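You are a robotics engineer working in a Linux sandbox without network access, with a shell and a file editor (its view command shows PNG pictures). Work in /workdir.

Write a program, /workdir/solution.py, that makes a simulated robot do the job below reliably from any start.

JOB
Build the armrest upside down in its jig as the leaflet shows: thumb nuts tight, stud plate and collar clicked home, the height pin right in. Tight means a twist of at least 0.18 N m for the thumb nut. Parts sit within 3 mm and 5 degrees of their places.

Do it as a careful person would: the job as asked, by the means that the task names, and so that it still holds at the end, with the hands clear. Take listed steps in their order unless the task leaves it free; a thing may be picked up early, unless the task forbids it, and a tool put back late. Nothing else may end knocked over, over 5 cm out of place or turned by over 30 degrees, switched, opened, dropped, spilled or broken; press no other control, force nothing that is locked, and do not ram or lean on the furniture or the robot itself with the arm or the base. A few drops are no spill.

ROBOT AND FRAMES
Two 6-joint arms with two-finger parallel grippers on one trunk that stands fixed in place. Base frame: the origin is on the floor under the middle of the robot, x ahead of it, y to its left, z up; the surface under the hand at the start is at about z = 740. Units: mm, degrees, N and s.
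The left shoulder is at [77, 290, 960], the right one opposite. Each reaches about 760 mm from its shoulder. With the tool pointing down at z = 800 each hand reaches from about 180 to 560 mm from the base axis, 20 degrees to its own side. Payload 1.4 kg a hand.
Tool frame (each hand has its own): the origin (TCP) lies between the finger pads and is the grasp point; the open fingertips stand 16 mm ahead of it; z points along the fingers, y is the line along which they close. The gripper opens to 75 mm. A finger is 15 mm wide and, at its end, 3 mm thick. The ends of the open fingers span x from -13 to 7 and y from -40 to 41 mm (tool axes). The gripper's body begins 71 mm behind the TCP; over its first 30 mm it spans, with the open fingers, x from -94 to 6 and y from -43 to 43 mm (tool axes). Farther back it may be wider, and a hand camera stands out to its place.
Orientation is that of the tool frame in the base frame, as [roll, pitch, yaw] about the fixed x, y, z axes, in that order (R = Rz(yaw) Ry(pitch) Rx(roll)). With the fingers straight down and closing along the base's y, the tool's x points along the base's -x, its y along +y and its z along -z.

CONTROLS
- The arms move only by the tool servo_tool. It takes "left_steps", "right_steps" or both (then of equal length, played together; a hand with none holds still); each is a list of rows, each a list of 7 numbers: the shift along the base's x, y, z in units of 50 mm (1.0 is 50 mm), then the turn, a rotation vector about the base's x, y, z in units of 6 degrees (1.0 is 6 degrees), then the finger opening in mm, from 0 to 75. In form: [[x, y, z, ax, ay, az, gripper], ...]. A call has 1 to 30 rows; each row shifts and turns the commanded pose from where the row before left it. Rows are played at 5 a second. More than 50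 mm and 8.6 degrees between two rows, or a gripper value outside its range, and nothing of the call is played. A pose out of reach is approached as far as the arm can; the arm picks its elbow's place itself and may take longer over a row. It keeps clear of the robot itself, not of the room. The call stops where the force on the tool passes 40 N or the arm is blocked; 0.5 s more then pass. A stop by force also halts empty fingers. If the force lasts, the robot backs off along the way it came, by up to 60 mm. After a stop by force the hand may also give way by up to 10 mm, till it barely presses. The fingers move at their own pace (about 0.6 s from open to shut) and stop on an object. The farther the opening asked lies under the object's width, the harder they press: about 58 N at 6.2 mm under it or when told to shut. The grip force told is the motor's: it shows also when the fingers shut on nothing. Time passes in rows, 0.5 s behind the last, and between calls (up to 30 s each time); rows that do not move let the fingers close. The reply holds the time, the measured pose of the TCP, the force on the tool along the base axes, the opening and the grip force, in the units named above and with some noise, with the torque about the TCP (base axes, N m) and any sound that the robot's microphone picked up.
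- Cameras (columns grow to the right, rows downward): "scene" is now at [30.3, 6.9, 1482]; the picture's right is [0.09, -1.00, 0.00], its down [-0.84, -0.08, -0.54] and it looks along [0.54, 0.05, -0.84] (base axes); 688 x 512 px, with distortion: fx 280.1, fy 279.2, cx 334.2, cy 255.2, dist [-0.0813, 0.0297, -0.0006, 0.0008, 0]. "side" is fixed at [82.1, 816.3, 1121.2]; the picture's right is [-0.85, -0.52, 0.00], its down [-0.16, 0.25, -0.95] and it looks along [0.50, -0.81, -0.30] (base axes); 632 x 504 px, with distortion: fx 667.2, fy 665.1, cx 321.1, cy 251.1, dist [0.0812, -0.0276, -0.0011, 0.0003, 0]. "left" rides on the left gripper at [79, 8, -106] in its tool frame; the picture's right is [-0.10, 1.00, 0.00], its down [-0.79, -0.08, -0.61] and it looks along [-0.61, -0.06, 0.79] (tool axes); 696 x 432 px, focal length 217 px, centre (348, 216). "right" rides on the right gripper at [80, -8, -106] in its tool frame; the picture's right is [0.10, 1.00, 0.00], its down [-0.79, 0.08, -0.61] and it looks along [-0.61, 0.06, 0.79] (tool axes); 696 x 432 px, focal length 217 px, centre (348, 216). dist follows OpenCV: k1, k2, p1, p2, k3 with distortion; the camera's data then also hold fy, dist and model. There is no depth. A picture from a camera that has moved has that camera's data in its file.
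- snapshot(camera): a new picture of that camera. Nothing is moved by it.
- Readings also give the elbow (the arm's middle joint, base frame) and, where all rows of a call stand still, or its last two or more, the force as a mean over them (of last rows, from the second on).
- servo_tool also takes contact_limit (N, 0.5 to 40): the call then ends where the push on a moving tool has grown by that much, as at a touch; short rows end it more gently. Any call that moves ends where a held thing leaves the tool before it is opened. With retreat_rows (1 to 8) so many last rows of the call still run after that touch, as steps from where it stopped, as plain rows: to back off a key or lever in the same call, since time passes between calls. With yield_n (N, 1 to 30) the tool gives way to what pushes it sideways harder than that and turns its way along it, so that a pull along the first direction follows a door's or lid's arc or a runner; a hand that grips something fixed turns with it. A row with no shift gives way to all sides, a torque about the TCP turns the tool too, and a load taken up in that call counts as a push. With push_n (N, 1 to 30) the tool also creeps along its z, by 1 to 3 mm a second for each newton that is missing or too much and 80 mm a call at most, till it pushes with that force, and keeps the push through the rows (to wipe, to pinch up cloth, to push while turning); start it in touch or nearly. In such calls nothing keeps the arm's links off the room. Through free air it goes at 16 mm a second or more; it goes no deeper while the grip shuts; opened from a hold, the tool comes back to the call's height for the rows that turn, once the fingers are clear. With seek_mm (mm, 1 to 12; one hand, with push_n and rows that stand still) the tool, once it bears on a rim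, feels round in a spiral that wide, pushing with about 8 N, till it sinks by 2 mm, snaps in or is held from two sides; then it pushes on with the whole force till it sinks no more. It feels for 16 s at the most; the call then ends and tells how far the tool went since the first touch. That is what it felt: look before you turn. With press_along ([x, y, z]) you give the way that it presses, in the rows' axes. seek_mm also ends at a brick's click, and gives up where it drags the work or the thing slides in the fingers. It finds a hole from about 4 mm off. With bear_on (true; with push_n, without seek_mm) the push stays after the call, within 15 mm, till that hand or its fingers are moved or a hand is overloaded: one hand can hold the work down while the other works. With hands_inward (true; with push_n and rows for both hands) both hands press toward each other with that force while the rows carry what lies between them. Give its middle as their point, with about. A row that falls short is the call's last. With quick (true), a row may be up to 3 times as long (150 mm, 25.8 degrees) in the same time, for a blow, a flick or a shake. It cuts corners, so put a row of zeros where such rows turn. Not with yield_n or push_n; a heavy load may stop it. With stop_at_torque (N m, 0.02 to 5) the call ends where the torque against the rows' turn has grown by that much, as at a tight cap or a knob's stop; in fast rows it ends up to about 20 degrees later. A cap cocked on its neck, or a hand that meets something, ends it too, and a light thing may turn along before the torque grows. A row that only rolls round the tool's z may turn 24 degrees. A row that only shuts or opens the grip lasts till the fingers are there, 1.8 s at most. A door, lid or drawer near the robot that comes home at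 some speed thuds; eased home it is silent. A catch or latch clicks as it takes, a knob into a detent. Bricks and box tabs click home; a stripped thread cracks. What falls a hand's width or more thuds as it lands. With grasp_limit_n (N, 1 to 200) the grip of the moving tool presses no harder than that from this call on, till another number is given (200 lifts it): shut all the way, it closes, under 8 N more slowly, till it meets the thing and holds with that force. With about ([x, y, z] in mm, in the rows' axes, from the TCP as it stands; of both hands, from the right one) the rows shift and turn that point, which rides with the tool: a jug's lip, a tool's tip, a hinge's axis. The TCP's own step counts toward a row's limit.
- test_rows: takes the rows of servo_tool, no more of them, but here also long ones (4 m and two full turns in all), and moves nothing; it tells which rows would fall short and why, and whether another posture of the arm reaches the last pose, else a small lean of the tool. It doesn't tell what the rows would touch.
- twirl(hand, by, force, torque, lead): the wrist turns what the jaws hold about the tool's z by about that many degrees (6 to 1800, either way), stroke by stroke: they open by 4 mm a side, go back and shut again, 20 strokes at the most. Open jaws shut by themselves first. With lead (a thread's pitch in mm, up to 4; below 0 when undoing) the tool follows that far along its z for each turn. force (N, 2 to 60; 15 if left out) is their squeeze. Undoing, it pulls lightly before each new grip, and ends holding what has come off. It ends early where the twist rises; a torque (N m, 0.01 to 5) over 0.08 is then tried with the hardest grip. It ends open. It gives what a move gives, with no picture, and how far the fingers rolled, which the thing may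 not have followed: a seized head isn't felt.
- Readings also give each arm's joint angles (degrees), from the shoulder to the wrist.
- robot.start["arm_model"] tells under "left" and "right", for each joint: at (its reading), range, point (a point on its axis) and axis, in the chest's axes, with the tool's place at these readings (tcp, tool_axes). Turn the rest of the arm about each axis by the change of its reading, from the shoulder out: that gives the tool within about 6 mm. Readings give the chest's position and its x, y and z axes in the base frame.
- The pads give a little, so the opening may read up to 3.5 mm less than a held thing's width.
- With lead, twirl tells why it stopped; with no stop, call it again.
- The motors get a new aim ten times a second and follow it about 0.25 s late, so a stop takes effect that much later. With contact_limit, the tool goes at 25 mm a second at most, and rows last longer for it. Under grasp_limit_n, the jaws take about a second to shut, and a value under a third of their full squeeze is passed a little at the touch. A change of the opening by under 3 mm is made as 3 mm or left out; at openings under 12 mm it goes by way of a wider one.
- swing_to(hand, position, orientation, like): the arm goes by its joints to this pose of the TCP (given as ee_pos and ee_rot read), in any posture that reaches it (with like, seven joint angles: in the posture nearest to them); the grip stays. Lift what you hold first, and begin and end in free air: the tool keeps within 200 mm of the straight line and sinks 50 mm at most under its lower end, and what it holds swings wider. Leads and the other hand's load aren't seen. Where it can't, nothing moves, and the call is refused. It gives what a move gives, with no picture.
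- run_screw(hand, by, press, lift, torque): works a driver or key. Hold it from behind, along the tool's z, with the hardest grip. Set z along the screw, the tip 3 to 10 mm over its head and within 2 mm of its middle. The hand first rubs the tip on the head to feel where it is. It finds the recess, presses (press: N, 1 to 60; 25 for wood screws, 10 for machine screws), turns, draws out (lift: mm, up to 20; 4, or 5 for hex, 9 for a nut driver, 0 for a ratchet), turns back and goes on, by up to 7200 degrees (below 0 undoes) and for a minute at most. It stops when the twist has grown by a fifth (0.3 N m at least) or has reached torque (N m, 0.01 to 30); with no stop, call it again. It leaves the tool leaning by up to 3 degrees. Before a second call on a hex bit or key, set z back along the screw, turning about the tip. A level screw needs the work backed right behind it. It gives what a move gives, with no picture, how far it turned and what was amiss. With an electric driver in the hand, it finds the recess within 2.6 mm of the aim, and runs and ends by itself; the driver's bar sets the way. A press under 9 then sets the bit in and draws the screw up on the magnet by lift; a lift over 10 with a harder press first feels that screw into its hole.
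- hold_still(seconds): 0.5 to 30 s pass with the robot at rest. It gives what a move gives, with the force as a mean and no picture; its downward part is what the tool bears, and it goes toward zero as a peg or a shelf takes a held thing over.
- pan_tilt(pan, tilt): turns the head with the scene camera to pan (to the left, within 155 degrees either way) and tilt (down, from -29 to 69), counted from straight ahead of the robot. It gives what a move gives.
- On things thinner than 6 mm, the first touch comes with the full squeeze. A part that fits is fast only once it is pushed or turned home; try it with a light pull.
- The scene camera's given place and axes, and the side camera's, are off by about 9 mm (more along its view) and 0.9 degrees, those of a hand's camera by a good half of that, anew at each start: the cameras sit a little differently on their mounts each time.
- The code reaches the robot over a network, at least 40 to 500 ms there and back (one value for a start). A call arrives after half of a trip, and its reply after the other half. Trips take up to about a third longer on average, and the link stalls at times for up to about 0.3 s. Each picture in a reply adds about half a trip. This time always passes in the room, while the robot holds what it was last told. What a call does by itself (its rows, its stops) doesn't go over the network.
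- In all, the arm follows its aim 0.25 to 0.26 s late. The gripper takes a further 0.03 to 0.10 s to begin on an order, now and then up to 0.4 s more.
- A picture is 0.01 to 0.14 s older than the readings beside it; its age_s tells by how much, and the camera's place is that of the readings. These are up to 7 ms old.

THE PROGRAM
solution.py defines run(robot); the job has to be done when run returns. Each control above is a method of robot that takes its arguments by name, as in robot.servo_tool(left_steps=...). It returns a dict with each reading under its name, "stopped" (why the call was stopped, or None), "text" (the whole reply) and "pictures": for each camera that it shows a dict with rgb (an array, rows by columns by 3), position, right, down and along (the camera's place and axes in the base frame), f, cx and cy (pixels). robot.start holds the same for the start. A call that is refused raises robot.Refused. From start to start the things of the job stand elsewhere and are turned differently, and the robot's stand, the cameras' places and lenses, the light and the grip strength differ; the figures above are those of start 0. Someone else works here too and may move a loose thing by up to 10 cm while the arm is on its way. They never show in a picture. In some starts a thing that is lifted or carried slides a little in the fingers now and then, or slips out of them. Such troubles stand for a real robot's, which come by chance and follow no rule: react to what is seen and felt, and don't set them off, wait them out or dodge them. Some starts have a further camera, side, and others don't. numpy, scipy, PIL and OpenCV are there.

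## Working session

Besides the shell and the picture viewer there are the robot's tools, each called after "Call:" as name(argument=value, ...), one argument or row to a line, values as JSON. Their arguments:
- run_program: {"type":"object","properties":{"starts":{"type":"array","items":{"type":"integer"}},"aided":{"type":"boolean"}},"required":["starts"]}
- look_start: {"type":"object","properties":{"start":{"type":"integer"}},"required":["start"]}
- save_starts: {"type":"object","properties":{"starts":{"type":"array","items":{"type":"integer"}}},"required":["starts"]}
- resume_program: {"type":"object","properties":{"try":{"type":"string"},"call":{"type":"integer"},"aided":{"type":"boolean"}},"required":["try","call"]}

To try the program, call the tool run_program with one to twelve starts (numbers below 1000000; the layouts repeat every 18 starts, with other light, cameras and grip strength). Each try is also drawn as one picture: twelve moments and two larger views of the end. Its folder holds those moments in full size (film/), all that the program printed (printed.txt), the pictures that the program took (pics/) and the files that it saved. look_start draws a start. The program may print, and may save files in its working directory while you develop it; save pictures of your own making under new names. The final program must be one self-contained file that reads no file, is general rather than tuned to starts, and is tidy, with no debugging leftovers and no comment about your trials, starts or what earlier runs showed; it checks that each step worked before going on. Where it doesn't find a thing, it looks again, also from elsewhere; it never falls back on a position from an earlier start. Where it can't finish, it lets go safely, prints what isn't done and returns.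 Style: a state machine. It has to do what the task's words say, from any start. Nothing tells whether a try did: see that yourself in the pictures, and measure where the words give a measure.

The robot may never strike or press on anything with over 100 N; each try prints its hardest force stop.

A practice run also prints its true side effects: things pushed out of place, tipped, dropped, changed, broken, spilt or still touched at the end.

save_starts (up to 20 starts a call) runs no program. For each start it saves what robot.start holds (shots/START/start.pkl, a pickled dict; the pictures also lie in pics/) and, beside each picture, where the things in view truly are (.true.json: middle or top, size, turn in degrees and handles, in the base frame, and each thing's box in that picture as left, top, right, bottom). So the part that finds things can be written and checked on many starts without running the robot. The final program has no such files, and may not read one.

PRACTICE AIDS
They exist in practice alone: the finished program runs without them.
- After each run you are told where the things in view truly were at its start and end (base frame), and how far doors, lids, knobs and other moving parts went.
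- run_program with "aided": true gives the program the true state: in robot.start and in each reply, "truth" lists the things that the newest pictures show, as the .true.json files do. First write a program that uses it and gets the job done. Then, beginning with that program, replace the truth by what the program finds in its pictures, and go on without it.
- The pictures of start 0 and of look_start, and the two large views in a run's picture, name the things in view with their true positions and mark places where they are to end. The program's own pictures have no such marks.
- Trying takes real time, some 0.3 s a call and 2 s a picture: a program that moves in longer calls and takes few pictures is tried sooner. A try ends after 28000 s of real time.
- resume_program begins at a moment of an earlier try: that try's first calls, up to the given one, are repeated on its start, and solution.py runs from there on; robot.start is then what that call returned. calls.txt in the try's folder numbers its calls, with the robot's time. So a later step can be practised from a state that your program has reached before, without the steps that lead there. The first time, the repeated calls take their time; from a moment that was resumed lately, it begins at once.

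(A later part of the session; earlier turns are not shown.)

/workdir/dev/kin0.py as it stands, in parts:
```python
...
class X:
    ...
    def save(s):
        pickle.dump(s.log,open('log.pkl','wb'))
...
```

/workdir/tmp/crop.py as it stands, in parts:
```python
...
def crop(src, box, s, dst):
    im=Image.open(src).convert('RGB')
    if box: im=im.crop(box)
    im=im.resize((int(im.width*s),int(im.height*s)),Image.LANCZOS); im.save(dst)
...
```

```bash
cd /workdir && cmp solution.py old/solution_041.py && echo same && python - <<'E'
from PIL import Image
import glob, numpy as np
ims=[]
for s in (117,118,120,121,122,124):
    im=Image.open(sorted(glob.glob(f'runs/043_start{s}/film/*.png'))[-1]).convert('RGB')
    w,h=im.size
    ims.append(im.crop((w//2-210,h//2-170,w//2+150,h//2+70)).resize((600,400),Image.LANCZOS))
o=Image.new('RGB',(1800,800))
for i,im in enumerate(ims): o.paste(im,((i%3)*600,(i//3)*400))
o.save('tmp/ends043.png')
# true ends: pad strip column sp sp liner liner bracket pin plate nut nut collar
E_={
114:[(558,1,765),(559,0,792),(559,1,844),(558,-65,806),(559,67,806),(559,-14,882),(560,15,882),(599,0,869),(554,1,837),(558,1,796),(558,-65,822),(559,67,822),(559,1,895)],
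116:[(559,-1,765),(559,-1,792),(559,0,844),(559,-67,806),(559,66,806),(559,-14,882),(560,14,882),(599,0,869),(554,0,838),(559,-1,796),(559,-67,822),(559,65,822),(559,0,895)],
123:[(558,0,765),(559,0,792),(558,1,844),(557,-65,806),(558,67,806),(558,-13,882),(558,15,882),(598,1,869),(553,1,837),(558,0,796),(558,-66,822),(558,66,822),(558,1,895)],
108:[(508,50,765),(509,50,792),(508,51,844),(508,-15,806),(508,117,806),(509,36,882),(509,65,882),(549,51,869),(503,51,837),(508,50,796),(508,-16,822),(509,116,822),(508,51,895)],
109:[(508,50,765),(509,50,792),(508,50,844),(507,-16,806),(508,117,806),(508,36,882),(508,64,882),(548,49,869),(503,50,838),(508,50,796),(507,-16,822),(509,116,822),(508,50,895)],
112:[(508,-49,765),(509,-50,792),(509,-50,844),(508,-115,806),(510,16,806),(509,-64,882),(510,-35,882),(549,-49,869),(503,-49,838),(508,-49,796),(507,-115,822),(509,17,822),(509,-50,895)],
117:[(509,50,765),(509,50,792),(510,51,844),(509,-15,806),(509,116,806),(510,37,882),(510,65,882),(550,51,869),(505,51,837),(509,50,796),(509,-16,822),(509,116,822),(510,51,895)],
118:[(508,-49,765),(509,-50,792),(508,-49,844),(507,-115,806),(508,16,806),(509,-64,882),(509,-35,882),(549,-50,869),(503,-50,837),(508,-49,796),(508,-115,822),(508,17,822),(508,-49,895)],
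120:[(508,51,765),(508,50,792),(508,51,844),(508,-15,806),(508,117,806),(508,37,882),(508,65,882),(548,51,869),(503,51,837),(508,51,796),(508,-15,822),(508,117,822),(508,51,895)],
121:[(508,1,765),(508,0,792),(509,1,844),(507,-66,806),(508,67,806),(509,-14,882),(509,15,882),(549,0,869),(503,1,837),(508,1,796),(508,-65,822),(509,67,822),(509,1,895)],
122:[(508,1,765),(509,0,792),(509,1,844),(508,-66,806),(509,66,806),(509,-13,882),(509,15,882),(549,1,869),(504,1,837),(508,1,796),(508,-65,822),(508,67,822),(509,1,895)],
124:[(508,1,765),(509,1,792),(508,1,844),(507,-65,806),(508,67,806),(509,-14,882),(509,15,882),(549,0,869),(503,1,837),(508,1,796),(508,-65,822),(509,67,822),(508,1,895)]}
nom=np.array([(0,0,765),(0,0,792),(0,0,844),(0,-66,806),(0,66,806),(0,-14.2,882),(0,14.2,882),(40,0,869),(-5,0,837.5),(0,0,796),(0,-66,822),(0,66,822),(0,0,895)],float)
for s,e in E_.items():
    e=np.array(e,float); rel=e-[e[0,0],e[0,1],0]
    print(s,'worst offset from place (relative to pad): %.1f mm'%np.linalg.norm(rel-nom,axis=1).max())
E
for d in runs/041_* runs/042_* runs/043_*; do echo "$d: slipped-out $(grep -c 'slipped out' $d/printed.txt) shifted $(grep -c shifted $d/printed.txt) stops $(grep -c 'was stopped' $d/printed.txt) noseat $(grep -c 'does not find' $d/printed.txt) twists $(grep -o '0\.[0-9]* N m' $d/printed.txt | tr '\n' ' ') | $(tail -1 $d/printed.txt)"; done
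```

```text
same
114 worst offset from place (relative to pad): 2.0 mm
116 worst offset from place (relative to pad): 1.3 mm
123 worst offset from place (relative to pad): 1.4 mm
108 worst offset from place (relative to pad): 1.4 mm
109 worst offset from place (relative to pad): 1.0 mm
112 worst offset from place (relative to pad): 2.2 mm
117 worst offset from place (relative to pad): 1.6 mm
118 worst offset from place (relative to pad): 1.4 mm
120 worst offset from place (relative to pad): 1.0 mm
121 worst offset from place (relative to pad): 1.4 mm
122 worst offset from place (relative to pad): 1.4 mm
124 worst offset from place (relative to pad): 1.4 mm
runs/041_start101: slipped-out 0 shifted 0 stops 0 noseat 0 twists 0.60 N m 0.67 N m  | the armrest is built
runs/041_start110: slipped-out 0 shifted 0 stops 0 noseat 0 twists 0.72 N m 0.49 N m  | the armrest is built
runs/041_start111: slipped-out 0 shifted 1 stops 0 noseat 0 twists 0.67 N m 0.41 N m  | the armrest is built
runs/041_start113: slipped-out 0 shifted 1 stops 0 noseat 0 twists 0.45 N m 0.42 N m  | the armrest is built
runs/041_start115: slipped-out 0 shifted 0 stops 0 noseat 0 twists 0.39 N m 0.62 N m  | the armrest is built
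runs/041_start125: slipped-out 0 shifted 0 stops 0 noseat 0 twists 0.42 N m 0.46 N m  | the armrest is built
runs/042_start108: slipped-out 0 shifted 3 stops 0 noseat 0 twists 0.42 N m 0.39 N m  | the armrest is built
runs/042_start109: slipped-out 3 shifted 1 stops 0 noseat 0 twists 0.64 N m 0.65 N m  | the armrest is built
runs/042_start112: slipped-out 0 shifted 2 stops 0 noseat 0 twists 0.72 N m 0.39 N m  | the armrest is built
runs/042_start114: slipped-out 0 shifted 0 stops 0 noseat 0 twists 0.44 N m 0.43 N m  | the armrest is built
runs/042_start116: slipped-out 2 shifted 0 stops 0 noseat 1 twists 0.66 N m 0.40 N m  | the armrest is built
runs/042_start123: slipped-out 1 shifted 1 stops 1 noseat 0 twists 0.60 N m 0.47 N m  | the armrest is built
runs/043_start117: slipped-out 0 shifted 3 stops 0 noseat 0 twists 0.40 N m 0.43 N m  | the armrest is built
runs/043_start118: slipped-out 0 shifted 0 stops 0 noseat 0 twists 0.48 N m 0.48 N m  | the armrest is built
runs/043_start120: slipped-out 0 shifted 1 stops 0 noseat 0 twists 0.42 N m 0.47 N m  | the armrest is built
runs/043_start121: slipped-out 0 shifted 0 stops 0 noseat 0 twists 0.49 N m 0.45 N m  | the armrest is built
runs/043_start122: slipped-out 0 shifted 0 stops 1 noseat 0 twists 0.47 N m 0.68 N m  | the armrest is built
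runs/043_start124: slipped-out 0 shifted 0 stops 0 noseat 0 twists 0.40 N m 0.57 N m  | the armrest is built
```

View /workdir/tmp/ends043.png

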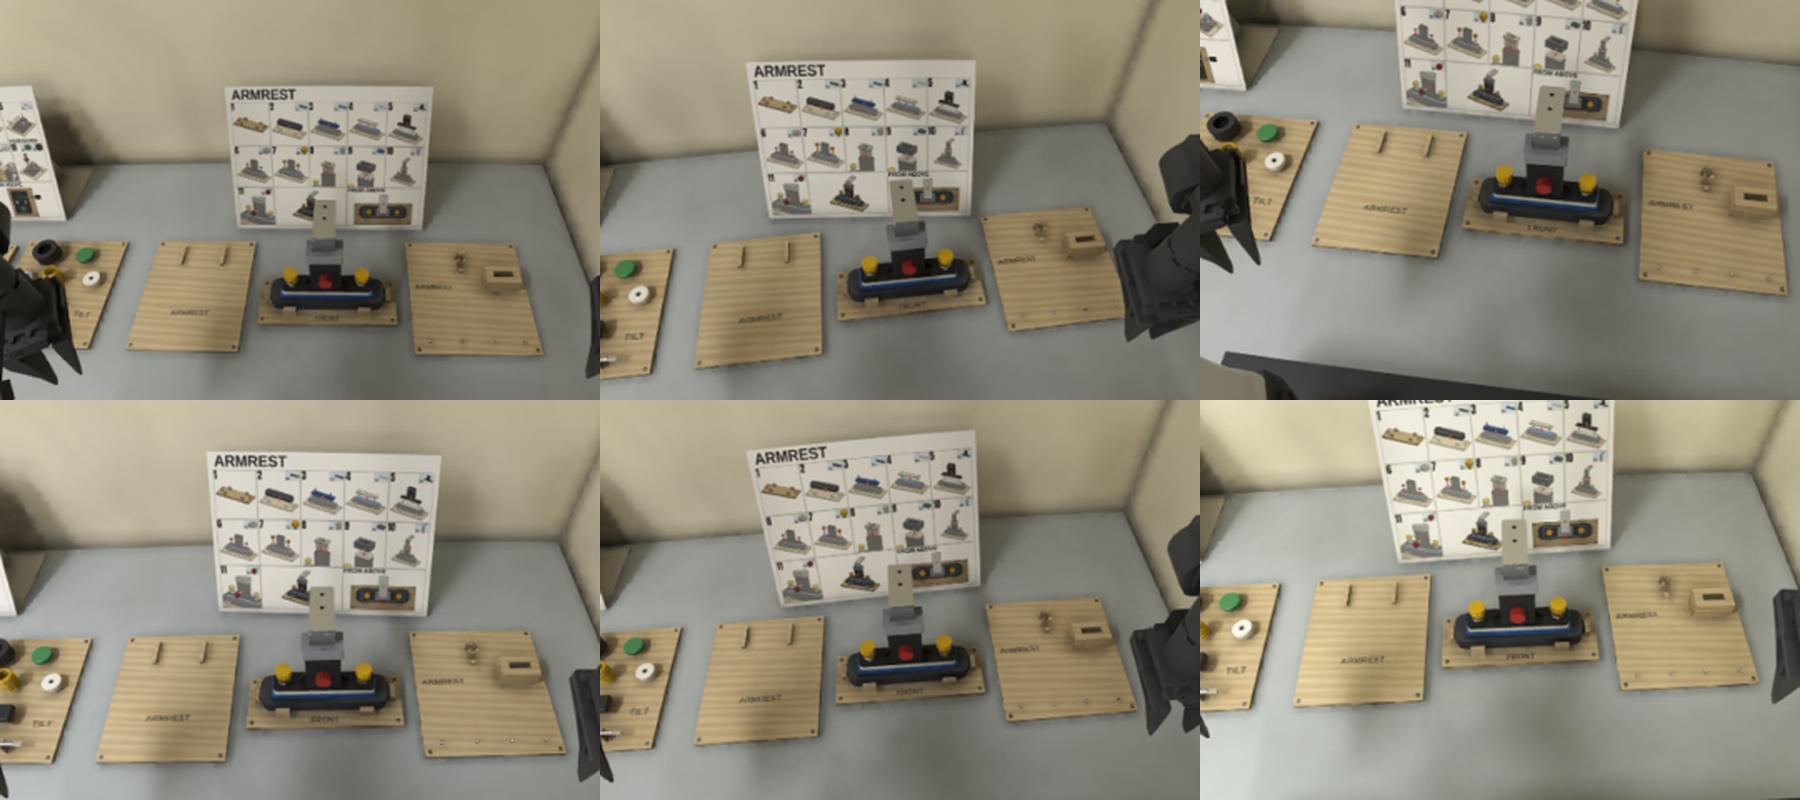

